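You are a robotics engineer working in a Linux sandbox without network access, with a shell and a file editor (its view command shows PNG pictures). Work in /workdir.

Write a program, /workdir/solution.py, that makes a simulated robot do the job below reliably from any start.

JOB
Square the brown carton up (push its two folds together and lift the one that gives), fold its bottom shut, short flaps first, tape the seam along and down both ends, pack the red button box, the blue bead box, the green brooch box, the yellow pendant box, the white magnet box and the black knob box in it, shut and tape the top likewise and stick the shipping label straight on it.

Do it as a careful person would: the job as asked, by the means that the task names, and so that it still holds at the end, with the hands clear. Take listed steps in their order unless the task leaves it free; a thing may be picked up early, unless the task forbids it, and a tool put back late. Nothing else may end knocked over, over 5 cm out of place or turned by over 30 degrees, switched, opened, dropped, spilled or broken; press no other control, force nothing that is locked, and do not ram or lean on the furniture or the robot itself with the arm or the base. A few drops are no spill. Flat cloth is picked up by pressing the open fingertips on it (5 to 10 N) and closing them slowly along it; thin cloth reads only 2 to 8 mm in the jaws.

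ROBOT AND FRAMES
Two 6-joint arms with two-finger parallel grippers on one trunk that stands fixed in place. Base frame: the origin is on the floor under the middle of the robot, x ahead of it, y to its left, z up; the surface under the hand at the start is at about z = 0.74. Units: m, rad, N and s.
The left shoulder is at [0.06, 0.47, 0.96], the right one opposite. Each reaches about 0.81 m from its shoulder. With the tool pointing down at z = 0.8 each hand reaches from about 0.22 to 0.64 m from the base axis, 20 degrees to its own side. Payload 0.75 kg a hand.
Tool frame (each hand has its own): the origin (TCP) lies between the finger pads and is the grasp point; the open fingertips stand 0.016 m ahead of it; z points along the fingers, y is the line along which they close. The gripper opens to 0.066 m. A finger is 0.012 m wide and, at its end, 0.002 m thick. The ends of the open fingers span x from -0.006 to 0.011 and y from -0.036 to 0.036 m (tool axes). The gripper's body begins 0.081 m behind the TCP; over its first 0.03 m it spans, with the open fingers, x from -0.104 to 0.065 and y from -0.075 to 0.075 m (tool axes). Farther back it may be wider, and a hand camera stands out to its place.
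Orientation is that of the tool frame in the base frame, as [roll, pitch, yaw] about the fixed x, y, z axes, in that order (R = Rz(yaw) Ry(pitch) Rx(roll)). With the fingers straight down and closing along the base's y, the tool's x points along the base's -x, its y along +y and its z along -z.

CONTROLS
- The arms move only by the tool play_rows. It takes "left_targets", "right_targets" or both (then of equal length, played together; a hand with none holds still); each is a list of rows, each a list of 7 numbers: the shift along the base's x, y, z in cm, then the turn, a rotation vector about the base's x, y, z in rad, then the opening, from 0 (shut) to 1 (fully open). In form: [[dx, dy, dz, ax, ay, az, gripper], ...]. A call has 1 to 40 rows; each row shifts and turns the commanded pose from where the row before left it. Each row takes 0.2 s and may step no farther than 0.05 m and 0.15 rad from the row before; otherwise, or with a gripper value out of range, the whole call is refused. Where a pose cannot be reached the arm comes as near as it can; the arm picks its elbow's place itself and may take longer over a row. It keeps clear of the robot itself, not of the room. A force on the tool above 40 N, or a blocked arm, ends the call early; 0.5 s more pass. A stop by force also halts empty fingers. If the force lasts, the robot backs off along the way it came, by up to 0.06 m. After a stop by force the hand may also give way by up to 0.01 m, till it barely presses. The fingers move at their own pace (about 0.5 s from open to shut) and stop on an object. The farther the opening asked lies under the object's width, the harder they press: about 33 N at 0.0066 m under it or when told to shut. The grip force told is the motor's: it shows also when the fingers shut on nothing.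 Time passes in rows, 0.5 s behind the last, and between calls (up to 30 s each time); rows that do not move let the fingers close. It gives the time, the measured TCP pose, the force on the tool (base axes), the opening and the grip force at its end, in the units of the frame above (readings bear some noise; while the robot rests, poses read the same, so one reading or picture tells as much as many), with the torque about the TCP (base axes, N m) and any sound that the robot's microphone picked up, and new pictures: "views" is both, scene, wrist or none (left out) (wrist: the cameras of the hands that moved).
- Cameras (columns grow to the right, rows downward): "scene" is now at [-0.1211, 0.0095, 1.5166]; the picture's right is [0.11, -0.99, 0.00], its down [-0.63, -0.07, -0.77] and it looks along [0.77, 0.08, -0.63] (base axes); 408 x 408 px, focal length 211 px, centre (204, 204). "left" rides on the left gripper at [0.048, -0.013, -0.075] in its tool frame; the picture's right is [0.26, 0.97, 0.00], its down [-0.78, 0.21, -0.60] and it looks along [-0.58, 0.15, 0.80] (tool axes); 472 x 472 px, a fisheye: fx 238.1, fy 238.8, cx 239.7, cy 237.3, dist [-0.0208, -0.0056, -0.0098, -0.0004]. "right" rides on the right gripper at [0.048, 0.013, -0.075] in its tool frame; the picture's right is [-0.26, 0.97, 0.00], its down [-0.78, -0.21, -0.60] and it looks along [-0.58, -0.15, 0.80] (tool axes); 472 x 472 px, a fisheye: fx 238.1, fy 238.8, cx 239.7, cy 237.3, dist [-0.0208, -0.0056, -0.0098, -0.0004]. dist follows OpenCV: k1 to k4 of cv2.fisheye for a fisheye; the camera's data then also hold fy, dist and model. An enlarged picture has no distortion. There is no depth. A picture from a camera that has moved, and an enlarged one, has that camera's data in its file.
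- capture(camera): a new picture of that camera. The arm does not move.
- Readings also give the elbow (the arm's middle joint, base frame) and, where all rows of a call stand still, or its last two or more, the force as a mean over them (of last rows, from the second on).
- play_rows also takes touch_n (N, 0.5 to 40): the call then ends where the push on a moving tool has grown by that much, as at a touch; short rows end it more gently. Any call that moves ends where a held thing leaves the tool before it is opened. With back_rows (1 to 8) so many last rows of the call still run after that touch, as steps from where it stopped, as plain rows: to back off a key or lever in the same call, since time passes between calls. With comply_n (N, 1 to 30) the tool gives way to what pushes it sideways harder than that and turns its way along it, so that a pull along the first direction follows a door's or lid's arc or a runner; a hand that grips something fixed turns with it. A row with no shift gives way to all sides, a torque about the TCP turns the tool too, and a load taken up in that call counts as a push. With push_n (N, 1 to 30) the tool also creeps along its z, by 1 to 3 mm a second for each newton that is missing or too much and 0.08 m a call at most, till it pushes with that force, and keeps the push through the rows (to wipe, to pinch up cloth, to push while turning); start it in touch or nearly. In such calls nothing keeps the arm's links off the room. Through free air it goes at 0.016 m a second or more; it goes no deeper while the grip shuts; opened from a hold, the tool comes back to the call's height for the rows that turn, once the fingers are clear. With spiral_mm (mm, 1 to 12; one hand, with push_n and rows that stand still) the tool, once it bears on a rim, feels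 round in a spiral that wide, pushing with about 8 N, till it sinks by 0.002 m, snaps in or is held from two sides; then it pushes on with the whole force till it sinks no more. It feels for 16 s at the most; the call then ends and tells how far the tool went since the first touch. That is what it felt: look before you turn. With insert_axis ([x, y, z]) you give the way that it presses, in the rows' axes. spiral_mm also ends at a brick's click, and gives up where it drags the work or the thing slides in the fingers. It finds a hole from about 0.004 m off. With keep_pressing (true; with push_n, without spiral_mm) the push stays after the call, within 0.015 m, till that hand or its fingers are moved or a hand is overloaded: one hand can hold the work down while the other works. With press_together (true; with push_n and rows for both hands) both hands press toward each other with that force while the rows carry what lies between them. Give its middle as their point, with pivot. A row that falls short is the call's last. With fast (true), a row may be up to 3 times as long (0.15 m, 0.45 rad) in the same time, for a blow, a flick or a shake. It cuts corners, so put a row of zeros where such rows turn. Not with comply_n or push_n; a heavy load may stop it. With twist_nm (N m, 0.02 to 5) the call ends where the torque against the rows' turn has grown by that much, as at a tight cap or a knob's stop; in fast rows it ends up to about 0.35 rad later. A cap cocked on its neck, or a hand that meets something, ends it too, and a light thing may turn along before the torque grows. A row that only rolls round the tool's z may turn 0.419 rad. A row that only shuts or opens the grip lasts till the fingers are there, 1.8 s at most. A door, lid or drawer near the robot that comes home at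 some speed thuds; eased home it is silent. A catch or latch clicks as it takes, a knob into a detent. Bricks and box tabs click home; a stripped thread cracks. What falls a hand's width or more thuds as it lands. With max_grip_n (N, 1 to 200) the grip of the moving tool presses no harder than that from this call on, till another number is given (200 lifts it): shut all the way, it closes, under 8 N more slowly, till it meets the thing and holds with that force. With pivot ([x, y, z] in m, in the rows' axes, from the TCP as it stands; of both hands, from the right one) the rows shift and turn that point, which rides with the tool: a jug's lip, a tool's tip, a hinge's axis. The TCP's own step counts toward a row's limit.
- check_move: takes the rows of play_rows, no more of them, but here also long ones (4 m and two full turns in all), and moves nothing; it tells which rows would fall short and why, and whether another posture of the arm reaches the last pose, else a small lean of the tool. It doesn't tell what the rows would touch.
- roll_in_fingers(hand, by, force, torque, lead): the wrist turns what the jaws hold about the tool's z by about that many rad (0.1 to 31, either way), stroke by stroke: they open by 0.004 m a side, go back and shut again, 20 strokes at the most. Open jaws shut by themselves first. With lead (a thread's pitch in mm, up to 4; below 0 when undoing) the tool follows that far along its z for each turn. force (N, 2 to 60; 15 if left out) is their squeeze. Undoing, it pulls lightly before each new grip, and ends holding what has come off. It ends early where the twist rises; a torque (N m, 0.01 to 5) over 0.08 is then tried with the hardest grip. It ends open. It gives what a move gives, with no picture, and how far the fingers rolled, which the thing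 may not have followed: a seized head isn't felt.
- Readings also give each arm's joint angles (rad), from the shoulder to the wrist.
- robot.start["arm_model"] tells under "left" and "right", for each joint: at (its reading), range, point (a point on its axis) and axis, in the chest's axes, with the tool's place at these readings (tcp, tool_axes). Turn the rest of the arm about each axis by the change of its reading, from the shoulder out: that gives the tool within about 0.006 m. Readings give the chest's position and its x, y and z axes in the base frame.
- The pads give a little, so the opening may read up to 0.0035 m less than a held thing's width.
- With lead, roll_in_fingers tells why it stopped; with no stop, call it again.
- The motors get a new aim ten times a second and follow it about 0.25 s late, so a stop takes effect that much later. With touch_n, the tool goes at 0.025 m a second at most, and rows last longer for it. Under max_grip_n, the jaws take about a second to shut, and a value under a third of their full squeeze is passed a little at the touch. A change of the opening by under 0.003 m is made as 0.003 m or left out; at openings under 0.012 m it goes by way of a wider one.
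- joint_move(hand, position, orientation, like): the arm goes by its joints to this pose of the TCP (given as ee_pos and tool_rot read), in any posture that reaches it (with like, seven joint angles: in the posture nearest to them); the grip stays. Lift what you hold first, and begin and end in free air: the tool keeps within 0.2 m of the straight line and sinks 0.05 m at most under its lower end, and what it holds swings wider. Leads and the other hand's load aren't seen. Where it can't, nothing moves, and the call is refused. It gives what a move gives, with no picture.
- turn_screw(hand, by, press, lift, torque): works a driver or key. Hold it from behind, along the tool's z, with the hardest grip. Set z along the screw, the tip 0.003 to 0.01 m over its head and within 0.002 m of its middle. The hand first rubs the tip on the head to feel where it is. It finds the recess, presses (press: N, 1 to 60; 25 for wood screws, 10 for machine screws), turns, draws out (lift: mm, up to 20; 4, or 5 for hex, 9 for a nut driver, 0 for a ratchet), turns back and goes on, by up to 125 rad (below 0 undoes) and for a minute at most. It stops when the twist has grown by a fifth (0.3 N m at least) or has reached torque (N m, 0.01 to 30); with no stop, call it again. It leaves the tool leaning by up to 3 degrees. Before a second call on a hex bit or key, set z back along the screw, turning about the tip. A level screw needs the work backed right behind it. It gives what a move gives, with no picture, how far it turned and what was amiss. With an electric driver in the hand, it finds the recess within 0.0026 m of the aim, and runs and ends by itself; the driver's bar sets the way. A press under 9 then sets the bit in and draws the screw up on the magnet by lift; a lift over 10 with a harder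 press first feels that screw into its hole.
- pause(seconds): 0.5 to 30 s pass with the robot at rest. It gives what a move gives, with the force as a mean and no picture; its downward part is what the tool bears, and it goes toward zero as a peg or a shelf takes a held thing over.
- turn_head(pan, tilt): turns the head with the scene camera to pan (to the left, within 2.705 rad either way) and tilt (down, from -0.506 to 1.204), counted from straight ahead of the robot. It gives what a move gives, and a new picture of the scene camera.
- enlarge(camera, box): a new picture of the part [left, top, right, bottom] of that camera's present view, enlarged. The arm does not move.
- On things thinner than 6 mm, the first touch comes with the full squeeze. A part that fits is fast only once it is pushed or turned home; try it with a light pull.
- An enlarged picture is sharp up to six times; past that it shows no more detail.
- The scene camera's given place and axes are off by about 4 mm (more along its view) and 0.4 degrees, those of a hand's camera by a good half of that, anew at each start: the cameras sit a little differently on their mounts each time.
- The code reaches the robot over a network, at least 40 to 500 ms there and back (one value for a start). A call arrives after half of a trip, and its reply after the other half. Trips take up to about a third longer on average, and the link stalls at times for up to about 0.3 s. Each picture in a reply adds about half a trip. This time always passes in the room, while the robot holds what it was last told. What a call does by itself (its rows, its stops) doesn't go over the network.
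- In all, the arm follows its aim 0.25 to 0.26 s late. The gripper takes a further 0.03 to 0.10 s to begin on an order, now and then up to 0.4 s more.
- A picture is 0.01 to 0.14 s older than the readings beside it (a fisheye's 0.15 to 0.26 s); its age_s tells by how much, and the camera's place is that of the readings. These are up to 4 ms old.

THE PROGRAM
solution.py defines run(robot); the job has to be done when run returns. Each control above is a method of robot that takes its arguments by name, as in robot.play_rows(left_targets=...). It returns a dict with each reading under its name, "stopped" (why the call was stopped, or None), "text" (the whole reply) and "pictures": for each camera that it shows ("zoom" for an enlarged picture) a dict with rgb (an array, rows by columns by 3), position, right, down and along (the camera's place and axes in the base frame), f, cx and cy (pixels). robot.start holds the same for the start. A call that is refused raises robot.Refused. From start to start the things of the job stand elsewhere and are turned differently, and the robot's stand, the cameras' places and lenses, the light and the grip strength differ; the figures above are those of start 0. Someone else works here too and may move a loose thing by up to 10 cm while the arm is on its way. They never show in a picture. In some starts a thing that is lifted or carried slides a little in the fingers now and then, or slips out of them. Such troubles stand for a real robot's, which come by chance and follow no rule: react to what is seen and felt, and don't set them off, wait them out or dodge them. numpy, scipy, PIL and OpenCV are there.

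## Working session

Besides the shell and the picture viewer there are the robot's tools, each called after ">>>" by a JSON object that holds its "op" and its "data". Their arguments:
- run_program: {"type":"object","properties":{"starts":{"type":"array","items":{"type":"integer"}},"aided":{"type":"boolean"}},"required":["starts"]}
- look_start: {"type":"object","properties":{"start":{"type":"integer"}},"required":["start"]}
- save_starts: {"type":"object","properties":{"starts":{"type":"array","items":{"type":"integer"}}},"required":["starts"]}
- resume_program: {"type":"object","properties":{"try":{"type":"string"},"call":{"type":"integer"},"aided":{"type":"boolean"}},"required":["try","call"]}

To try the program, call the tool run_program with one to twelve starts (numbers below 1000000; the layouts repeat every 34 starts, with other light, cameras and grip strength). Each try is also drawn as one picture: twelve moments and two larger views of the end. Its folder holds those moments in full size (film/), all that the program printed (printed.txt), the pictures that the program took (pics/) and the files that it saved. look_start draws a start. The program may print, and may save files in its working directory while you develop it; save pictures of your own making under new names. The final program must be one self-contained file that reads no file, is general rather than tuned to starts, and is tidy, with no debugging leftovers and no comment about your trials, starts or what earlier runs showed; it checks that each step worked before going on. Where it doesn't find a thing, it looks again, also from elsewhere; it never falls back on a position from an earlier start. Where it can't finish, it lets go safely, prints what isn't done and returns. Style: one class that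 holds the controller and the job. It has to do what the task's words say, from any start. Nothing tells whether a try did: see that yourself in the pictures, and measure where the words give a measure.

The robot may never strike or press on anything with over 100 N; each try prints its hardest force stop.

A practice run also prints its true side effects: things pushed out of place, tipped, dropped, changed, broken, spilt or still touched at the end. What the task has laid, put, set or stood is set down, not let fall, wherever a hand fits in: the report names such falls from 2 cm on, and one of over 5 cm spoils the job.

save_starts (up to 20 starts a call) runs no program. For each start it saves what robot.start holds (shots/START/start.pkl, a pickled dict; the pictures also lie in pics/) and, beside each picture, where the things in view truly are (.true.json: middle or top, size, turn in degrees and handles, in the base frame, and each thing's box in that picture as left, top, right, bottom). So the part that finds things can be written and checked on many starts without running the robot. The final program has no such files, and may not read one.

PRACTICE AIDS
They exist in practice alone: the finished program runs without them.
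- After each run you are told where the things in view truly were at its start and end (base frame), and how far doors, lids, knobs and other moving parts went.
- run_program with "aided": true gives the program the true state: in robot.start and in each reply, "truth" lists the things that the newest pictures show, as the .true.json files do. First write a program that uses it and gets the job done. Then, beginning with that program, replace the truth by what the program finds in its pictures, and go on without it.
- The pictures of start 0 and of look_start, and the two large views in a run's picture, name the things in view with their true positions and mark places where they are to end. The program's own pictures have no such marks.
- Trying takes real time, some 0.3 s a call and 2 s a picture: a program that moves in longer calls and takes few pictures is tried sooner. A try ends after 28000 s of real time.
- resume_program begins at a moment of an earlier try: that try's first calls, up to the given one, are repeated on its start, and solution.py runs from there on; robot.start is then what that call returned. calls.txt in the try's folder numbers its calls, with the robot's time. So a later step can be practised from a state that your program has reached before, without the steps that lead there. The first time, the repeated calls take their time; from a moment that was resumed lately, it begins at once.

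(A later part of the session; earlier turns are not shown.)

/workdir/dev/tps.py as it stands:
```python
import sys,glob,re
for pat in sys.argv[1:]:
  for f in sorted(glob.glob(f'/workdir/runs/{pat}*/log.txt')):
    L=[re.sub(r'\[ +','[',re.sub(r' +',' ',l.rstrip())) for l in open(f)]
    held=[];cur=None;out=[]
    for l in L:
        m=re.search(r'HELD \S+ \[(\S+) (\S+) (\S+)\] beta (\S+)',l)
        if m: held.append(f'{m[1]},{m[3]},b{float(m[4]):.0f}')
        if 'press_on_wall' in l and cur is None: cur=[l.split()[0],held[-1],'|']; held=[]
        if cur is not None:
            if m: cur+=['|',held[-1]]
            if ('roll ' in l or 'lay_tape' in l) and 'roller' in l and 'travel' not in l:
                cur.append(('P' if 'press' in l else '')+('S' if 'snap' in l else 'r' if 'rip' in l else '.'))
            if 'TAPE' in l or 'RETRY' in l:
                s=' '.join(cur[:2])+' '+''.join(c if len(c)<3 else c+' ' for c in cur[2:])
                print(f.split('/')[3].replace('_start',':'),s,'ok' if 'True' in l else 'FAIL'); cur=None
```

```bash
cd /workdir && cat > dev/tails.py <<'EOF'
# the check picture after each strip, for every try of the runs named
import sys,glob,cv2,numpy as np,os,json
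ims=[]
n=lambda p:int(os.path.basename(p).split('_')[0])
for pat in sys.argv[1:]:
  for run in sorted(glob.glob(f'/workdir/runs/{pat}*'),key=lambda r:int(r.split('start')[-1])):
    P=sorted(glob.glob(run+'/pics/*.png'),key=n)
    for i,p in enumerate(P[:-3]):
        if n(p)>100 and 'right' in p and 'zoom' in P[i+1] and n(P[i+1])==n(p)+1 and 'zoom' in P[i+3] and n(P[i+3])==n(P[i+2])+1:
            im=cv2.imread(P[i+3]); h=len(im)
            im=cv2.resize(im[int(.42*h):,int(.05*h):int(.63*h)],(160,160),interpolation=cv2.INTER_AREA)
            im=(255*(im/255)**.7).astype(np.uint8)
            cv2.putText(im,run.split('start')[-1]+':'+str(n(P[i+3])),(2,13),0,.45,(255,255,255),2); ims.append(im)
C=8
ims+= [ims[0]*0]*(-len(ims)%C)
cv2.imwrite('/workdir/v.png',np.vstack([np.hstack(ims[i:i+C]) for i in range(0,len(ims),C)]))
EOF
python3 dev/tails.py 110 111
```

```text
(no output)
```

View /workdir/v.png

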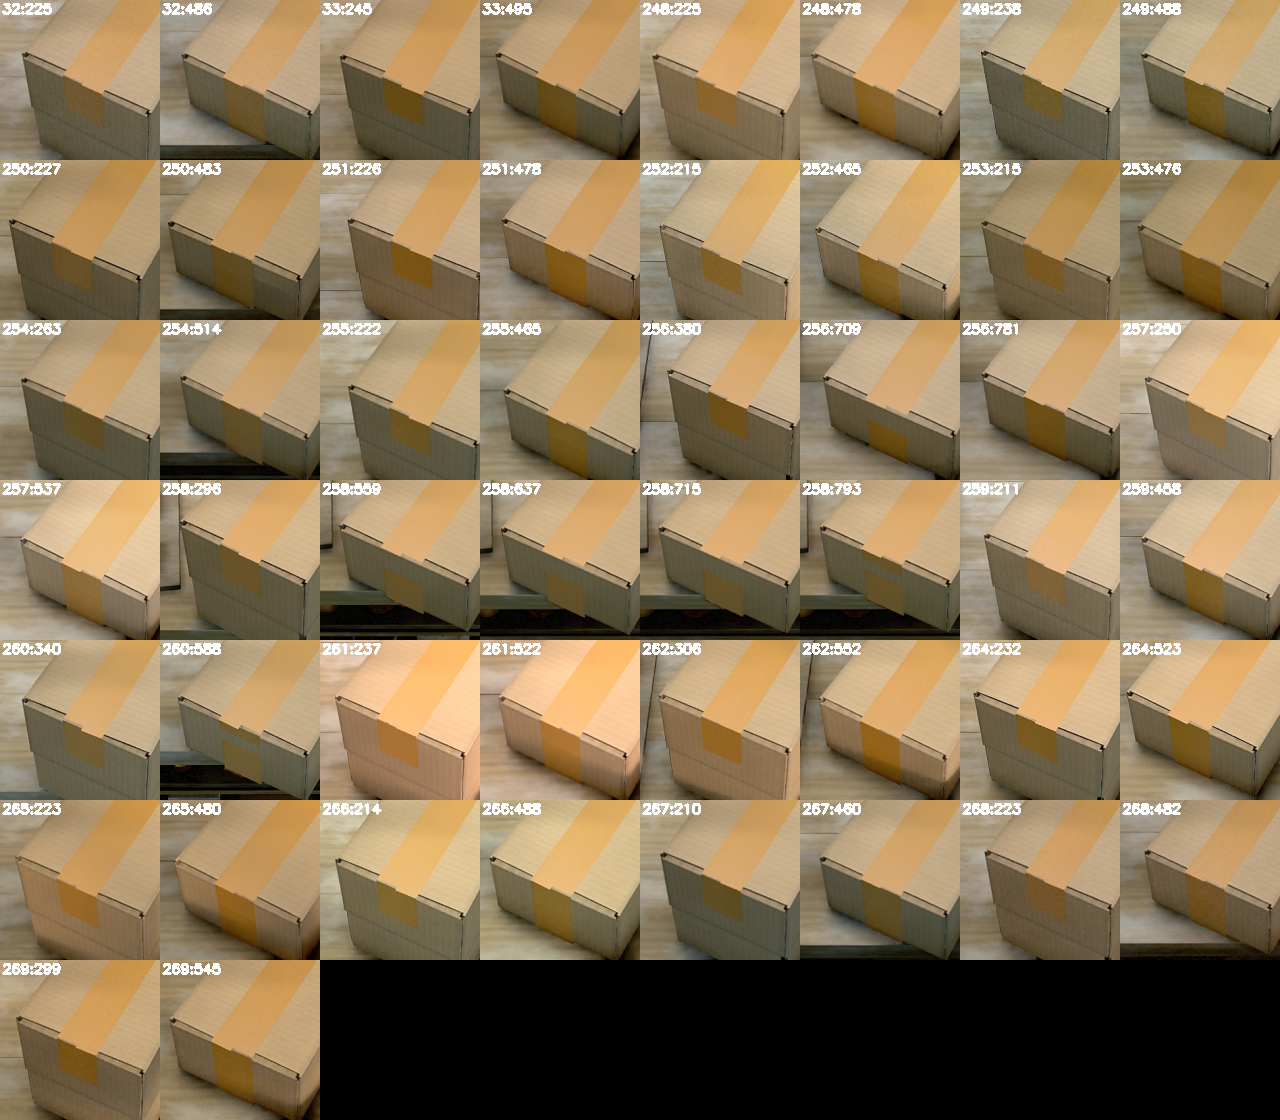

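```bash
cd /workdir && python3 - <<'EOF'
import cv2,numpy as np
ims=[]
for r,k in (('111_start258',793),('111_start260',588),('111_start260',340),('111_start259',458),('111_start259',211),('110_start256',709)):
    im=cv2.imread(f'runs/{r}/pics/{k:03d}_zoom.png'); h=len(im)
    im=cv2.resize(im[int(.5*h):,int(.1*h):int(.6*h)],(440,440),interpolation=cv2.INTER_CUBIC)
    im=(255*(im/255)**.7).astype(np.uint8); cv2.putText(im,f'{r} {k}',(2,15),0,.5,(255,255,255),2); ims.append(im)
cv2.imwrite('v.png',np.vstack([np.hstack(ims[:3]),np.hstack(ims[3:])]))
EOF
python3 dev/tps.py 10 | tail -70
```

```text
104:229 t386 38,9,b26 |PrP.P.rr.rr.|38,8,b27 ..Pr.rS ok
104:229 t948 36,12,b31 |PrP.P.rr.rr.|42,21,b38 .Prr.S ok
104:230 t432 39,16,b27 |PrP.P.rr.rr.|40,17,b31 ..Pr.rS ok
104:230 t894 35,17,b37 |Prrr.rr.|37,17,b38 ..Pr..S ok
104:231 t559 39,11,b24 |P.P.P..r.rr.|43,12,b26 ..PrP.P.r.S FAIL
104:231 t722 42,17,b27 |P.P.P.rr.rr.|53,27,b33 ..PrP.Pr..S ok
104:231 t1231 37,14,b32 |PrPSP.Sr.rr.|39,17,b33 ..PrP.P..rS ok
104:232 t364 38,11,b29 |PrP.P.rr.rr.|41,15,b32 .Pr.rS ok
104:232 t902 37,16,b35 |PrPSP.Sr.rrr|40,21,b39 .Pr.SS ok
104:233 t382 37,12,b30 |PrP.P.rr.rr.|40,12,b29 ..PrrrS ok
104:233 t905 35,14,b35 |PrP.P.rr.rr.|37,15,b36 .Pr..S ok
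106:141 t342 40,10,b25 |Prrr.rr.|41,10,b26 ..Pr.rS ok
106:141 t792 36,11,b32 |PrP.P.rr.rr.|37,13,b36 ..Pr..S ok
106:171 t304 39,12,b27 |PrP.P.rr.rrr|42,15,b28 ..PrP.P..rS ok
106:171 t749 38,18,b35 |PrP.PSSr.rr.|40,21,b40 ..Pr.rS ok
106:175 t359 39,10,b26 |PrP.rr.rr.|40,9,b24 ..Pr.rS ok
106:175 t829 35,13,b32 |PrP.rr.rr.|38,13,b33 .Pr.SS ok
106:239 t442 46,16,b28 |P.P.P.rr.rr.|52,24,b31 ..PrP.P..rS ok
106:239 t925 39,20,b34 |P.PrP....Srr|44,23,b40 .PrP.P...S FAIL
106:239 t1085 36,17,b37 |PrPSP.Sr.rr.|37,25,b48 .PrP..rS ok
106:240 t333 39,11,b27 |Prrr.rr.|39,11,b30 ..Pr.rS ok
106:240 t770 35,14,b32 |PrP.rr.rr.|36,13,b36 ..Pr.rS ok
106:243 t380 39,11,b30 |P.P.P.rr.rrr|49,22,b39 ..PSP.P...S FAIL
106:243 t555 40,11,b30 |P.P.P.rr.rr.|43,19,b37 .PrP.P..rS ok
106:243 t1254 33,27,b21 |P.PrP.r..rr FAIL
106:243 t1374 38,14,b32 |PrPSP.rr.rr...Pr.SS ok
107:171 t318 38,13,b29 |PrP.P.rr.rrr|40,15,b33 ..PrP.P..rS ok
107:214 t337 38,11,b29 |PrP.P.rr.rrr|41,14,b31 .PrP.P..rS ok
107:217 t386 39,10,b26 |P.PrP.rr.rr.|41,14,b30 ..Pr.rS ok
107:222 t428 37,11,b29 |Prrr.rr.|38,11,b30 .PrrrS ok
107:224 t397 38,10,b27 |Prrr.rr.|39,10,b28 ..Prr.S ok
107:226 t308 39,9,b25 |Prrr.rr.|39,9,b27 ..Pr.rS ok
107:227 t338 39,12,b28 |PrP.P..r.rr.|41,12,b28 ..PrP.P..rS ok
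107:231 t396 38,10,b24 |P.P.P..r.rr.|41,12,b25 ..PrP.P..rS FAIL
107:231 t558 43,13,b26 |P.PrP.rr.rrr|46,16,b28 ..PSP.P...S FAIL
107:231 t718 38,12,b25 |P.P.P.rr.rr.|43,16,b31 ..PrP.P..rS ok
107:232 t575 40,11,b28 |P.P.P.rr.rr.|45,16,b32 .PrP.P..rS ok
107:243 t364 40,11,b30 |P.PrP..r.rr.|44,14,b32 .PrPrP.r.S ok
108:214 t339 39,10,b28 |PrP.P.rr.rrr|43,14,b30 ..PrP.P..rS ok
108:214 t970 37,17,b35 |PrP.P.rr.rr.|41,18,b37 ..Pr.SS ok
108:217 t360 39,10,b26 |P.P.P.rr.rrr|42,12,b27 r.PrPrP...S ok
108:217 t876 38,14,b31 |PrP.rr.rr.|37,15,b35 ..Pr.rS ok
108:222 t356 39,16,b32 |P.rr.rr.|40,17,b36 .PrrrS ok
108:222 t1008 34,11,b32 |Prrr.rr.|33,12,b36 .Pr.rS ok
108:224 t389 36,11,b27 |Prrr.rr.|38,12,b30 .Pr.rS ok
108:224 t970 36,13,b34 |Prrr.rr.|36,14,b36 ..Pr.rS ok
108:227 t538 39,11,b28 |PrP.rr.rr.|41,13,b29 .PrP.P..rS ok
108:227 t1032 36,17,b38 |PrPSP.Sr.rr.|37,19,b43 .Pr.SS ok
108:231 t431 44,15,b27 |P.P.P.rr.rr.|48,16,b27 ..PrP.P.r.S ok
108:231 t1001 37,16,b34 |PrP.P.rr.rr.|38,17,b36 ..PrrSS ok
108:232 t388 44,17,b32 |P.P.P.r..rr.|47,21,b39 .PrP.P..rS ok
108:232 t1084 36,15,b35 |PrPSP.Sr.rr.|37,19,b43 ..Pr.rS ok
108:243 t384 42,12,b28 |P.P.P.rr.rr.|46,18,b37 ..PrP.P..rS ok
109:214 t339 37,9,b28 |P.P.Prrr.rr.|39,11,b29 .PrP.P..rS ok
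109:214 t953 39,15,b33 |PrP.P.rr.rr.|39,19,b39 ..Pr.SS ok
109:217 t353 40,12,b27 |P.PrP..r.rr.|43,13,b29 ..Prr.S ok
109:217 t865 37,13,b30 |Prrr.rr.|36,14,b34 .Pr.rS ok
109:222 t333 39,12,b30 |PrP.rr.rr.|40,13,b31 .PrrrS ok
109:222 t839 35,12,b33 |Prrr.rr.|36,13,b34 .PrrrS ok
109:224 t565 36,8,b26 |P.rr.rr.|37,10,b29 .Pr.rS ok
109:224 t1150 37,14,b31 |PrP.P.rr.rr.|38,16,b36 .Pr..S ok
109:231 t752 40,13,b27 |P.P.P.rr.rrr|44,14,b27 ..PrP..rS ok
109:231 t1370 38,15,b32 |PrP.P.rr.rrr|40,17,b34 ..PS.SS FAIL
109:231 t1525 37,14,b31 |PrP.PSSr.rr.|38,15,b32 ..PrP.P..rS ok
109:232 t367 39,13,b30 |PrP.P.rr.rr.|41,17,b34 ..P.P.P...S FAIL
109:232 t542 38,13,b30 |PrP.P.rr.rr.|41,15,b33 ..PrP.P..rS ok
109:232 t1124 42,17,b34 |PrP.PSSr.rr.|45,19,b39 ..PrP.P...S ok
109:243 t378 42,10,b27 |P.P.P.rr.Sr...P.P.P...S FAIL
109:243 t558 40,11,b29 |P.P.P.rr.rrr|44,16,b33 .PrP.P.r.S ok
109:243 t1104 37,13,b32 |PSPSP.rr.rr...PrP.P...S ok
```

View /workdir/v.png

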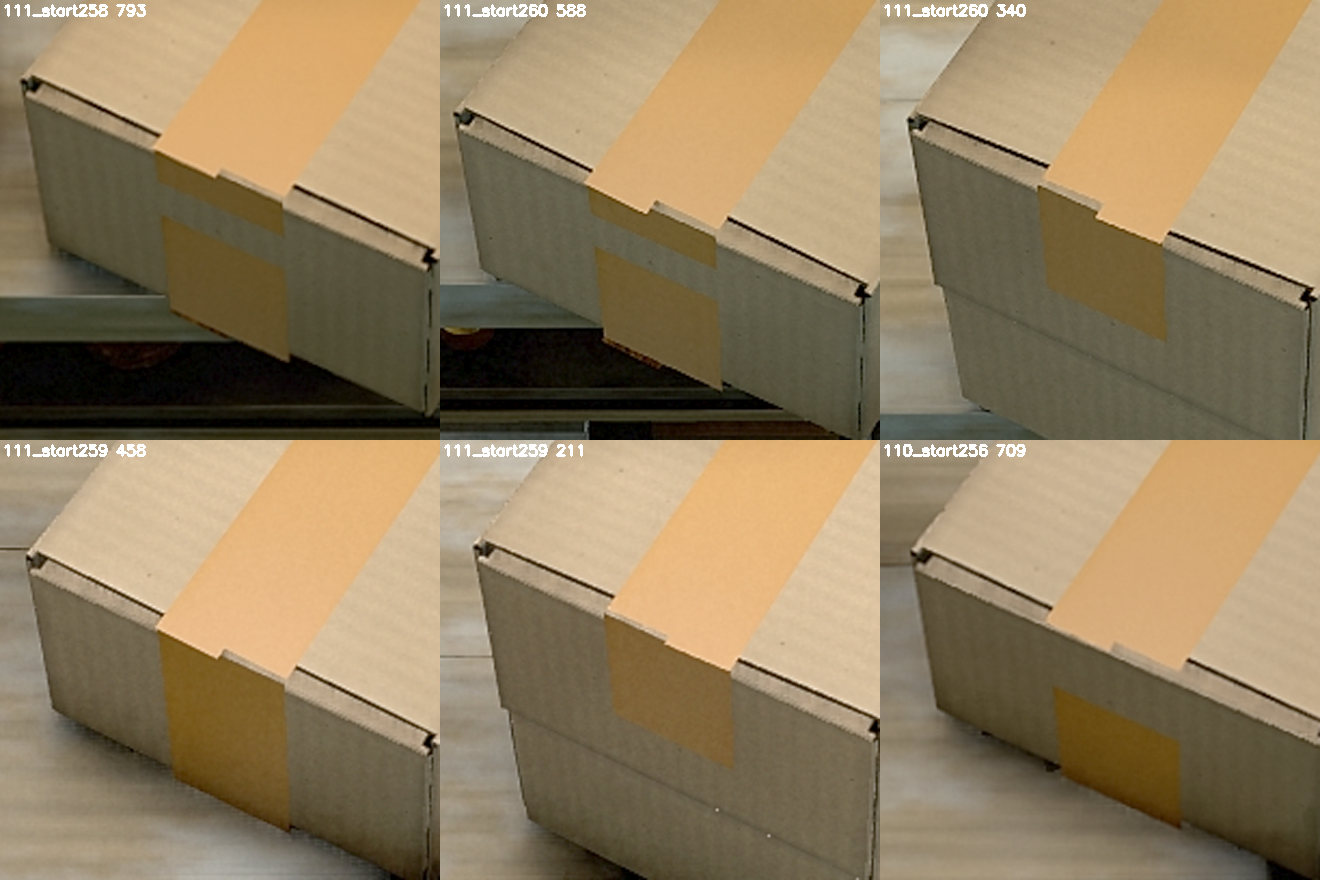

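```bash
cd /workdir && cat dev/lg.py; python3 dev/lg.py 109_start231 1365 1450 | cut -c1-190; echo; python3 dev/lg.py 109_start222 870 905 | cut -c1-190; echo;  python3 dev/lg.py 109_start232 395 440 | cut -c1-190; grep -n "GUN_" src/a_base.py src/c_vision.py | head -20
```

```text
"""python3 dev/lg.py RUN [t0 t1]: odd lines only, or all lines in a time span"""
import sys,re,numpy as np
for l in open(f'/workdir/runs/{sys.argv[1]}/log.txt'):
    t=int(l.split()[0][1:]); l=re.sub(r'\[ +','[',re.sub(r' +',' ',l.rstrip()))
    if len(sys.argv)>2:
        if int(sys.argv[2])<=t<=int(sys.argv[3]): print(l[:170])
        continue
    nums=lambda k:[np.linalg.norm([float(x) for x in m.split()]) for m in re.findall(k+r'\[([-\d ]+)\]',l)] or [0]
    free=not re.search('/(push|roll|grip)',l)
    if max(nums(' F'))>(19 if free else 26) or max(nums(' e'))>(9 if free else 31 if 'roll' in l else 21) or max(nums('off '))>14 or re.search('STOP|FAIL|FALLEN|PLAN|SLIP|LABEL|END|RETRY|thud',l): print(l[:170])
t1367 lay_tape:1706/move r[539 -47 961] e[-3 1 -2] F[1 1 -1] w21.8 roller[-131 -1 -61] q5 0.47
t1368 lay_tape:1707/move r[542 -45 975] e[2 2 3] F[1 1 -8] w21.8 roller[-129 3 -47] q5 0.49
t1370 press_on_wall:1670/roll r[529 -47 974] e[9 -10 2] F[14 3 -6] w22.8 roller[-109 -4 -45] q5 0.50 heard: rip
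t1371 press_on_wall:1670/roll r[530 -44 973] e[10 -8 1] F[-5 -7 -3] w23.3 roller[-104 -2 -45] q5 0.53
t1372 press_on_wall:1670/roll r[531 -46 973] e[11 -9 1] F[-3 -5 -3] w23.5 roller[-101 -2 -44] q5 0.54
t1373 lay_tape:1710/roll r[530 -46 987] e[10 -10 2] F[5 -1 -10] w23.8 roller[-100 -4 -30] q5 0.57 heard: rip
t1376 lay_tape:1712/roll r[521 -37 1040] e[-1 0 1] F[1 2 -9] w21.8 roller[-89 0 23] q5 0.61 heard: rip
t1377 lay_tape:1713/move r[528 -41 1035] e[-1 0 1] F[-7 -5 -5] w21.8 roller[-96 0 19] q5 0.62
t1382 lay_tape:1715/roll r[461 -11 1009] e[1 -2 15] F[7 5 1] w24.0 roller[-6 0 -1] q5 0.45 heard: rip, rip, rip, rip
t1386 let_go_of_top:1689/move l[442 177 945] e[1 -1 0] F[-6 2 0]
t1388 hold_top:1684/travel l[465 65 932] e[-2 2 0] F[-7 4 0] w0.0
t1389 hold_top:1685/arrive l[466 62 912] e[0 0 0] F[2 0 2] w0.0
t1391 hold_top:1686/push l[470 56 858] e[3 -7 17] F[0 0 12] w0.0
t1396 lay_tape:1720/roll r[370 38 1021] e[2 -2 20] F[5 3 3] w24.0 roller[74 2 3] q5 0.18 heard: rip, rip, rip
t1400 lay_tape:1721/move r[178 150 984] e[0 -1 2] F[1 -10 -4] w21.8 roller[104 1 20] q5 1.01 heard: rip
t1402 let_go_of_top:1689/move l[442 178 946] e[1 0 1] F[7 -2 0]
t1404 HELD 24.9 [40 -17 17] beta 34.3
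t1404 LOOK lay_tape:1725/find_carton upr [392 24] phi151 th92 f[90 90 90 90] q0.21 off [5 -3] err[5 1] -0 0 upr tf[90 90 90 90] tilt[1 1 1]
t1410 hold_top:1684/travel l[424 26 934] e[1 -2 -1] F[-5 5 0]
t1411 hold_top:1685/arrive l[423 27 913] e[0 -1 -2] F[1 -2 3]
t1412 hold_top:1685/arrive l[425 31 918] e[2 3 3] F[6 -6 -2]
t1414 hold_top:1686/push l[421 24 860] e[-2 -4 16] F[-2 6 18]
t1417 lay_tape:1727/arrive r[161 160 938] e[0 0 -3] F[0 1 -2] w21.8 roller[127 0 -26] q5 1.07
t1418 lay_tape:1727/arrive r[160 159 941] e[-1 -1 -1] F[0 10 -8] w21.8 roller[129 -3 -25] q5 1.07
t1420 press_on_wall:1670/roll r[170 154 943] e[-12 5 5] F[-7 14 -7] w24.2 roller[105 3 -8] q5 1.09 heard: snap, rip
t1421 lay_tape:1729/roll r[171 153 934] e[-11 4 4] F[-5 4 -1] w24.5 roller[103 3 -16] q5 1.10
t1422 lay_tape:1731/roll r[171 153 919] e[-11 4 4] F[-6 4 -1] w24.7 roller[103 2 -31] q5 1.10 heard: rip, snap, rip
t1430 lay_tape:1732/move r[313 -92 1129] e[2 0 4] F[0 1 -8] w22.1 roller[48 -149 104] q5 0.53 heard: snap
t1432 let_go_of_top:1689/move l[444 174 946] e[-3 0 1] F[8 -4 0]
t1434 lay_tape:1736/travel r[478 -173 1118] e[-2 -1 -2] F[-7 -2 -6] w22.1 roller[-137 -108 93] q5 0.55
t1434 LOOK lay_tape:1737/find_carton upr [390 25] phi151 th92 f[90 90 90 90] q0.22 off [-3 1] err[1 3] 0 0 upr tf[90 90 90 90] tilt[1 1 1]
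t1434 RETRY the tape does not cover the seam and both ends ['lay_tape:1739']
t1436 free_hands:2029/push l[443 176 946] e[0 0 0] F[6 -2 -1]
t1438 free_hands:2034/grip l[443 176 946] e[0 0 0] F[7 -3 -1]
t1440 free_hands:2037/move l[445 177 1036] e[2 2 0] F[0 0 -4]
t1440 free_hands:2037/move l[444 173 1038] e[0 -2 2] F[-6 3 -3]
t1441 free_hands:2029/push r[480 -174 1117] e[1 0 -1] F[-7 -2 -4] w22.1 roller[-139 -106 93] q5 0.56
t1444 free_hands:2037/move r[482 -175 1209] e[2 -1 2] F[-7 -3 -9] w22.1 roller[-142 -106 185] q5 0.75
t1445 free_hands:2037/move r[413 -217 1205] e[0 2 -2] F[6 4 0] w22.1 roller[-103 -177 181] q5 0.77
t1447 step_aside:998/wait_at l[380 288 1018] e[0 -2 -2] F[6 -2 1]
t1449 step_aside:998/wait_at r[479 -172 1119] e[-1 0 -1] F[0 -1 -1] w21.8 roller[-140 -106 94] q5 0.55
t1449 LOOK attempt:2061/seek_carton upr [390 25] phi152 th92 f[90 90 90 90] q0.23 off [0 0] err[1 3] 0 0 upr tf[90 90 90 90] tilt[1 1 1]

t871 let_go_of_top:1689/move l[443 145 944] e[0 1 -1] F[10 -5 -1]
t872 HELD 33.0 [36 -17 13] beta 34.0
t872 LOOK lay_tape:1725/find_carton upr [387 -6] phi150 th92 f[90 90 90 90] q0.21 off [1 0] err[-5 4] -0 -0 upr tf[90 90 90 90] tilt[1 1 1]
t878 hold_top:1684/travel l[415 -2 936] e[-2 0 1] F[-8 7 -1]
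t879 hold_top:1685/arrive l[420 -2 916] e[2 0 1] F[2 -2 3]
t880 hold_top:1685/arrive l[418 -4 912] e[0 -1 -3] F[10 -8 -2]
t882 hold_top:1686/push l[417 -6 859] e[-1 -3 15] F[0 4 14]
t885 lay_tape:1727/arrive r[163 132 938] e[0 0 -1] F[0 3 -2] w21.8 roller[127 0 -24] q5 1.09
t886 press_on_wall:1670/roll r[169 126 936] e[-15 5 0] F[-5 6 0] w22.9 roller[108 2 -13] q5 1.11 heard: rip
t888 lay_tape:1729/roll r[169 125 928] e[-14 4 1] F[-6 4 0] w22.9 roller[107 1 -21] q5 1.12 heard: rip
t889 lay_tape:1731/roll r[169 125 912] e[-14 4 1] F[-6 2 0] w22.9 roller[107 1 -37] q5 1.12 heard: rip
t896 lay_tape:1732/move r[304 -121 1123] e[0 0 3] F[-1 2 -9] w22.6 roller[50 -151 103] q5 0.52 heard: snap
t899 let_go_of_top:1689/move l[444 144 946] e[0 0 1] F[8 -6 -1]
t901 lay_tape:1736/travel r[482 -332 1117] e[2 0 -3] F[-6 1 -7] w22.6 roller[-209 -215 99] q5 0.96
t901 LOOK lay_tape:1737/find_carton upr [391 -10] phi150 th92 f[90 90 90 90] q0.22 off [4 -4] err[-5 3] 0 -0 upr tf[90 90 90 90] tilt[1 1 1]
t901 TAPE True
t901 == 21 put_gun_away real 1128

t396 lay_tape:1720/roll r[372 13 1091] e[-2 -2 17] F[7 6 4] w24.5 roller[73 -1 -1] q5 0.34 heard: rip, rip
t400 lay_tape:1721/move r[175 123 1057] e[-2 0 2] F[0 -10 -5] w21.8 roller[107 1 20] q5 0.99
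t402 let_go_of_top:1689/move l[442 154 1025] e[2 0 7] F[8 -4 1]
t404 HELD 20.9 [41 -17 17] beta 33.9
t404 LOOK lay_tape:1725/find_carton inv [389 4] phi152 th90 f[90 90 90 90] q0.21 off [1 1] err[-1 0] -0 1 inv tf[90 90 90 90] tilt[1 1 0]
t411 hold_top:1684/travel l[418 8 1005] e[-2 0 -3] F[-6 6 -2]
t412 hold_top:1685/arrive l[422 8 989] e[2 0 0] F[2 -2 3]
t415 hold_top:1686/push l[418 4 933] e[-2 -4 16] F[0 0 18]
t418 lay_tape:1727/arrive r[154 136 1013] e[-1 0 -3] F[0 1 -2] w21.8 roller[128 0 -25] q5 1.08
t419 lay_tape:1727/arrive r[156 134 1016] e[1 -2 0] F[0 1 -8] w21.8 roller[128 -2 -26] q5 1.07
t421 press_on_wall:1670/roll r[166 131 1017] e[-10 5 5] F[-5 14 -6] w24.1 roller[102 5 -5] q5 1.09
t422 press_on_wall:1670/roll r[167 131 1017] e[-9 6 5] F[-4 3 0] w25.2 roller[98 7 0] q5 1.10
t423 press_on_wall:1670/roll r[164 131 1012] e[-12 6 0] F[-4 2 -4] w25.2 roller[98 6 -1] q5 1.11
t424 lay_tape:1729/roll r[163 131 1004] e[-13 6 0] F[-5 1 -2] w25.5 roller[98 5 -7] q5 1.11
t426 lay_tape:1731/roll r[163 131 990] e[-13 6 2] F[-5 5 0] w25.5 roller[98 6 -21] q5 1.11
t434 lay_tape:1732/move r[312 -112 1202] e[2 2 2] F[-5 -5 -10] w23.1 roller[48 -148 102] q5 0.77 heard: snap
t436 let_go_of_top:1689/move l[438 155 1020] e[-2 0 1] F[8 -5 1]
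t439 lay_tape:1736/travel r[479 -195 1117] e[-1 2 -3] F[2 1 0] w22.8 roller[-139 -112 19] q5 0.60
t439 LOOK lay_tape:1737/find_carton inv [391 1] phi153 th90 f[90 90 90 90] q0.20 off [2 -3] err[-1 -1] -0 1 inv tf[90 90 90 90] tilt[1 1 0]
t439 TAPE False
t439 RETRY the tape does not cover the seam and both ends ['lay_tape:1739']
src/a_base.py:40:GUN_GRIP = np.array([-0.038, -0.017, -0.009])
src/a_base.py:41:GUN_ROLL = np.array([0.038, 0.0105, 0.0])
src/a_base.py:42:GUN_ROLLER = np.array([0.141, -0.051, 0.0])
src/a_base.py:43:GUN_HALF_HEIGHT = 0.029
src/a_base.py:45:GUN_LEAN = {INVERTED: 26, UPRIGHT: 32}
src/a_base.py:221:                   *[(GUN_ROLL, rot_z(a), vec(0.051, 0.021, GUN_HALF_HEIGHT)) for a in (0, 45, 90, 135)],
src/c_vision.py:170:            [(origin + axes @ (GUN_ROLL + height * UP), axes * (1, 1, np.sign(height)), line)
src/c_vision.py:257:        return gun.centre - axes @ (vec(0.013, 0, 0.024) + rot_z(twist) @ GUN_GRIP - GUN_GRIP), axes @ rot_z(twist)
```

```bash
cd /workdir && cat dev/x4.py; sed -n 1,321p src/a_base.py
```

```text
class Tails(Own):
    """at the end, looks at both end walls"""
    def dab_label(s):
        super().dab_label(); s.say('DONE', loud=True)
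        with suppress(RuntimeError):
            s.shift_carton(s.spot, 90)
            s.travel(*[(s.carton.centre + vec(0, k * 0.2, 0.85), aim(-90 * k, 25), 1) for k in (1, -1)])
            s.note('tails', [s.hand_view(h) for h in SIDE] + [s.scene_view(s.on_top(0, 0, 0), .15)], s.carton, None)
"""Squares up a flat carton, tapes its bottom, packs six boxes, tapes its top and labels it.

Lengths are in metres, joint angles in radians and all other angles in degrees.
A waypoint is (position, axes, opening), where None keeps what the hand has.
A block is (centre, axes, half sizes); things and arms are modelled as lists of blocks.
The carton's length lies along u, at the heading phi; v is level and points to the right of u.
"""
from contextlib import suppress
from itertools import islice, product, takewhile
from types import SimpleNamespace

import cv2
import numpy as np
from scipy.ndimage import map_coordinates
from scipy.optimize import minimize
from scipy.spatial.transform import Rotation

LEFT, RIGHT = 'left', 'right'
SIDE = {LEFT: 1, RIGHT: -1}
UP = np.array([0.0, 0.0, 1.0])

TABLE, BOARD, FEEDER = 0.74, 0.752, 0.827
# Things are sought up to so far behind their expected place; the leaflet at the back has drawings that look like them.
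FARTHEST = 0.15
LENGTH, WIDTH, HEIGHT, FLAP, CARD = 0.21, 0.15, 0.096, 0.075, 0.004
LYING, INVERTED, UPRIGHT = 'lying', 'inverted', 'upright'
RIM = {INVERTED: 0.912, UPRIGHT: 0.839}
FLAT, TAPING_HEADING, LABELLING_HEADING = 2, 151, 140
NEAR_FLAP, LEFT_FLAP, FAR_FLAP, RIGHT_FLAP = range(4)
GUN, LABEL = 'tape gun', 'shipping label'
# The boxes in their order, with the colours of their lids as shares of the white of their stickers.
BOXES = {'red button box': (0.75, 0.28, 0.24), 'blue bead box': (0.29, 0.45, 0.72),
         'green brooch box': (0.34, 0.57, 0.38), 'yellow pendant box': (0.92, 0.77, 0.22),
         'white magnet box': (0.97, 0.98, 1.0), 'black knob box': (0.23, 0.23, 0.23)}
BOX_HALF = np.array([0.026, 0.026, 0.017])
# The places in the carton as (column, row), in the order in which they are filled.
SLOTS, COLUMN, ROW = [(column, row) for row in (1, -1) for column in (1, -1, 0)], 0.056, 0.036
LABEL_HALF, LABEL_ASIDE = np.array([0.057, 0.038, 0.0003]), -0.026
# Places on the tape gun: x runs toward its nose and z up, as it lies on its board.
GUN_GRIP = np.array([-0.038, -0.017, -0.009])
GUN_ROLL = np.array([0.038, 0.0105, 0.0])
GUN_ROLLER = np.array([0.141, -0.051, 0.0])
GUN_HALF_HEIGHT = 0.029
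# How far the fingers lean toward the gun's nose, for the arm to reach all of the seam.
GUN_LEAN = {INVERTED: 26, UPRIGHT: 32}


# ---------------------------------------------------------------- geometry

def vec(*parts):
    return np.array(parts, float)


def norm(a):
    return np.linalg.norm(a, axis=-1)


def unit(a):
    return a / (norm(a)[..., None] + 1e-12)


def sin(angle):
    return np.sin(np.radians(angle))


def cos(angle):
    return np.cos(np.radians(angle))


def wrap(angle, period=360):
    return (angle + period / 2) % period - period / 2


def rot_x(angle):
    c, s = cos(angle), sin(angle)
    return np.array([[1, 0, 0], [0, c, -s], [0, s, c]])


def rot_y(angle):
    c, s = cos(angle), sin(angle)
    return np.array([[c, 0, s], [0, 1, 0], [-s, 0, c]])


def rot_z(angle):
    c, s = cos(angle), sin(angle)
    return np.array([[c, -s, 0], [s, c, 0], [0, 0, 1]])


def turn_of(matrix):
    return Rotation.from_matrix(matrix).as_rotvec()


def turned(rotation_vector):
    return Rotation.from_rotvec(rotation_vector).as_matrix()


def heading_of(direction):
    return np.degrees(np.arctan2(direction[1], direction[0]))


def level_axes(phi):
    return vec(cos(phi), sin(phi), 0), vec(sin(phi), -cos(phi), 0)


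def aim(heading, lean, roll=0):
    """Axes of a tool whose fingers lean from straight down toward a heading."""
    return rot_z(heading) @ rot_y(180 - lean) @ rot_z(roll)


def tip(point, axes, opening):
    """Waypoint that puts the middle of the fingertips at a point."""
    return point - 0.016 * axes[:, 2], axes, opening


def tip_corner(point, axes):
    """Waypoint that puts the leading corners of the open fingertips at a point."""
    return point - axes @ vec(-0.006, 0, 0.016), axes, 0.8


def listed(left, right):
    """The hands that have a waypoint or a list of them, each with a list."""
    return {hand: route if isinstance(route, list) else [route]
            for hand, route in ((LEFT, left), (RIGHT, right)) if route is not None}


def block(low, high):
    low, high = vec(*low), vec(*high)
    return (low + high) / 2, np.eye(3), np.abs(high - low) / 2


def placed(blocks, origin, axes):
    return [(origin + axes @ centre, axes @ own, half) for centre, own, half in blocks]


def stacked(blocks):
    return [np.array(part) for part in zip(*blocks)]


def skin(blocks, spacing=0.025):
    """Points spread over blocks."""
    points = []
    for centre, axes, half in blocks:
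        steps = [np.linspace(-h, h, int(2 * h / spacing) + 2) for h in half]
        points.append(centre + np.stack(np.meshgrid(*steps), -1).reshape(-1, 3) @ axes.T)
    return np.vstack(points)


def distances(points, blocks):
    centres, axes, halves = stacked(blocks)
    local = (points[None] - centres[:, None]) @ axes
    return norm(np.maximum(np.abs(local) - halves[:, None], 0)).min(0)


def clearance(points, blocks):
    return distances(points, blocks).min()


def gap_between(blocks, others):
    """The least gap between a block and one of the others; a pair's gap is its widest along a face or edge normal."""
    first, second = (stacked(side) for side in zip(*product(blocks, others)))
    edges = np.concatenate([first[1], second[1]], 2).transpose(0, 2, 1)
    normals = np.concatenate([edges, unit(np.cross(edges[:, :3, None], edges[:, None, 3:]).reshape(-1, 9, 3))], 1)
    reach = np.abs(normals @ edges.transpose(0, 2, 1)) @ np.c_[first[2], second[2]][..., None]
    return (np.abs(normals @ (first[0] - second[0])[..., None]) - reach).max(1).min()


# ---------------------------------------------------------------- the things

# The table and the robot's base.
ROOM = [block((0.25, -0.9, 0.6), (1.0, 0.9, TABLE)), block((-0.2, -0.7, 0.6), (0.18, 0.7, 0.83))]


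def changed(thing, **changes):
    return SimpleNamespace(**{**vars(thing), **changes})


def loose(name, centre, phi=0):
    """A box, the gun or the label; `rest` tells how it is tipped, as it may be after a fall."""
    return SimpleNamespace(name=name, centre=centre, phi=phi, rest=np.eye(3), home=None, lost_at=None)


def axes_of(thing):
    return rot_z(thing.phi) @ thing.rest


def placed_thing(thing, origin, phi):
    return changed(thing, centre=origin + rot_z(phi) @ thing.centre, phi=thing.phi + phi)


def same_place(thing, before):
    return norm(thing.centre - before.centre) < 0.012 and abs(wrap(thing.phi - before.phi, 90)) < 6


def carton_blocks(carton):
    """The four walls, the four flaps of the end that is worked on, and those of the other end."""
    u, v = level_axes(carton.phi)
    if carton.stance == LYING:
        across, end, height = UP, -v, TABLE + CARD + WIDTH / 2 * sin(carton.theta)
    else:
        across, end, height = v, UP, RIM[carton.stance] - HEIGHT / 2
    middle = carton.centre + height * UP
    slant = sin(carton.theta) * across - cos(carton.theta) * u
    facing = cos(carton.theta) * across + sin(carton.theta) * u
    sides = [(-WIDTH / 2 * slant, u, -across), (LENGTH / 2 * u, slant, facing),
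             (WIDTH / 2 * slant, u, across), (-LENGTH / 2 * u, slant, -facing)]
    blocks = [(middle + place + CARD / 2 * out, np.c_[along, end, out],
               vec(WIDTH if i % 2 else LENGTH, HEIGHT, CARD) / 2)
              for i, (place, along, out) in enumerate(sides)]
    for way, angles in ((end, carton.flaps), (-end, [90 * (carton.stance == UPRIGHT)] * 4)):
        for i, ((place, along, out), angle) in enumerate(zip(sides, angles)):
            hinge = middle + place + CARD / 2 * out + (HEIGHT / 2 - i % 2 * CARD) * way
            reach, face = cos(angle) * way - sin(angle) * out, cos(angle) * out + sin(angle) * way
            blocks.append((hinge + FLAP / 2 * reach, np.c_[along, reach, face],
                           vec(WIDTH - 0.01 if i % 2 else LENGTH - 0.006, FLAP, CARD) / 2))
    return blocks


def gun_blocks(origin, axes):
    """The handle, the roll and the nose."""
    return placed([block((-0.1535, -0.028, -0.016), (-0.024, -0.006, 0.016)),
                   *[(GUN_ROLL, rot_z(a), vec(0.051, 0.021, GUN_HALF_HEIGHT)) for a in (0, 45, 90, 135)],
                   block((0.09, -0.063, -0.029), (0.153, -0.02, 0.029))], origin, axes)


def blocks_of(thing):
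    """The room that a box, the gun or the label on its feeder takes up."""
    if thing.name == GUN:
        return gun_blocks(thing.centre, axes_of(thing))
    feeder = [block((-0.033, -0.06, BOARD - FEEDER), (0.087, 0.06, -0.001)), block(-LABEL_HALF, LABEL_HALF)]
    return placed(feeder if thing.name == LABEL else [block(-BOX_HALF, BOX_HALF)], thing.centre, axes_of(thing))


def resting(thing, height):
    """The thing raised or lowered till it rests on a level surface."""
    return changed(thing, centre=thing.centre + (height - skin(blocks_of(thing))[:, 2].min()) * UP)


# ---------------------------------------------------------------- the arms

JOINT_LOW = vec(-3.054, -1.815, 0.035, -3.054, -1.8326, -3.054)
JOINT_HIGH = vec(3.054, 1.2217, 3.1067, 3.054, 2.199, 3.054)
UPPER_ARM, FOREARM, HAND, FULL_OPENING = vec(0.0596, 0, 0.3), 0.3, 0.2, 0.066
HAND_BLOCKS = [block((-0.028, -0.078, -0.1), (0.028, 0.078, -0.075)),
               block((0.028, -0.025, -0.095), (0.065, 0.025, -0.07)),
               block((-0.118, -0.026, -0.14), (-0.065, 0.026, -0.093)),
               block((-0.065, -0.015, -0.14), (0, 0.015, -0.11)),
               block((-0.03, -0.03, -0.2), (0.03, 0.03, -0.1))]


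def linkage(arm, q):
    """The tool's position and axes, the elbow, the wrist and the forearm's axes."""
    a = np.degrees(q) * vec(-arm.side, 1, 1, -arm.side, 1, -arm.side)
    upper = rot_z(a[0]) @ rot_y(a[1])
    elbow = arm.shoulder + upper @ UPPER_ARM
    fore = upper @ rot_y(a[2]) @ rot_z(a[3])
    wrist = elbow + FOREARM * fore[:, 2]
    tool = fore @ rot_y(a[4]) @ rot_z(a[5])
    return wrist + HAND * tool[:, 2], tool, elbow, wrist, fore


def forward(arm, q):
    return linkage(arm, q)[:2]


def inverse(arm, position, axes, near=None):
    """Joint angles of a pose, those closest to `near` if it is given; None if out of reach."""
    wrist = position - HAND * axes[:, 2] - arm.shoulder
    upper, crook = norm(UPPER_ARM), np.arctan2(UPPER_ARM[0], UPPER_ARM[2])
    stretch = (wrist @ wrist - upper ** 2 - FOREARM ** 2) / (2 * upper * FOREARM)
    if abs(stretch) > 1:
        return None
    bend, pan = np.arccos(stretch), np.arctan2(wrist[1], wrist[0])
    pitch = np.arctan2(norm(wrist[:2]), wrist[2]) - np.arctan2(FOREARM * np.sin(bend), upper + FOREARM * stretch)
    m = (rot_z(np.degrees(pan)) @ rot_y(np.degrees(pitch + bend))).T @ axes
    q = vec(-arm.side * pan, pitch - crook, bend + crook, -arm.side * np.arctan2(m[1, 2], m[0, 2]),
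            np.arccos(np.clip(m[2, 2], -1, 1)), -arm.side * np.arctan2(m[2, 1], -m[2, 0]))
    if near is not None:
        twins = [near + wrap(t - near, 2 * np.pi)
                 for t in (q, q * vec(1, 1, 1, 1, -1, 1) + np.pi * vec(0, 0, 0, 1, 0, 1))]
        q = min(twins, key=lambda t: np.abs(t - near).sum())
    return q


def in_range(q):
    return q is not None and bool(np.all(q > JOINT_LOW) and np.all(q < JOINT_HIGH))


def command_for(arm, q, drift):
    """The pose to order so that the soft joints, last moved the way of `drift`, come to rest at q."""
    _, tool, elbow, wrist, fore = linkage(arm, q)
    level = rot_z(np.degrees(-arm.side * q[0]))[:, 1]
    axles = np.array([0 * UP, level, level, -arm.side * fore[:, 2], fore[:, 1], -arm.side * tool[:, 2]])

    def moment(lever):
        return axles @ vec(-lever[1], lever[0], 0)

    upper = moment(elbow - arm.shoulder) * vec(0, 1, 0, 0, 0, 0)
    lower = moment(wrist - elbow) * vec(0, 1, 1, 0, 0, 0)
    own = 25.4 * upper + 17.8 * lower + moment(tool @ vec(-0.15, 0, 1.1))
    gun = arm.laden * (upper + lower + moment(tool @ vec(0.04, -0.018, 0.235)))
    friction = vec(3.7, 8.4, 6.2, 2.7, 4.6, 4.2) + vec(0, 1.3, 0.6, 2.7, 0.5, 0) * np.abs(own + 4 * gun)
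    sag = vec(0, 2.4, 1.1, 6.6, 2.5, 68) * own + vec(0, 17.3, 8.7, 110, 38, 540) * gun
    return forward(arm, q + (drift * friction - sag) / 1000 - arm.offset)


def hand_blocks(opening):
    """The gripper in its own frame; each finger is three blocks that taper toward the tip."""
    gap = FULL_OPENING / 2 * opening
    fingers = [block((-wide, s * gap, back), (wide, s * (gap + thick), front))
               for s in (1, -1)
               for wide, thick, back, front in ((0.008, 0.006, -0.006, 0.016), (0.017, 0.014, -0.03, -0.006),
                                                (0.027, 0.024, -0.075, -0.03))]
    return HAND_BLOCKS + fingers


def arm_blocks(arm, q, opening, load=()):
    position, tool, elbow, wrist, fore = linkage(arm, q)
    forearm = ((elbow + wrist) / 2, fore, vec(0.025, 0.04, FOREARM / 2 + 0.025))
    return placed(hand_blocks(opening) + list(load), position, tool) + [forearm]
```

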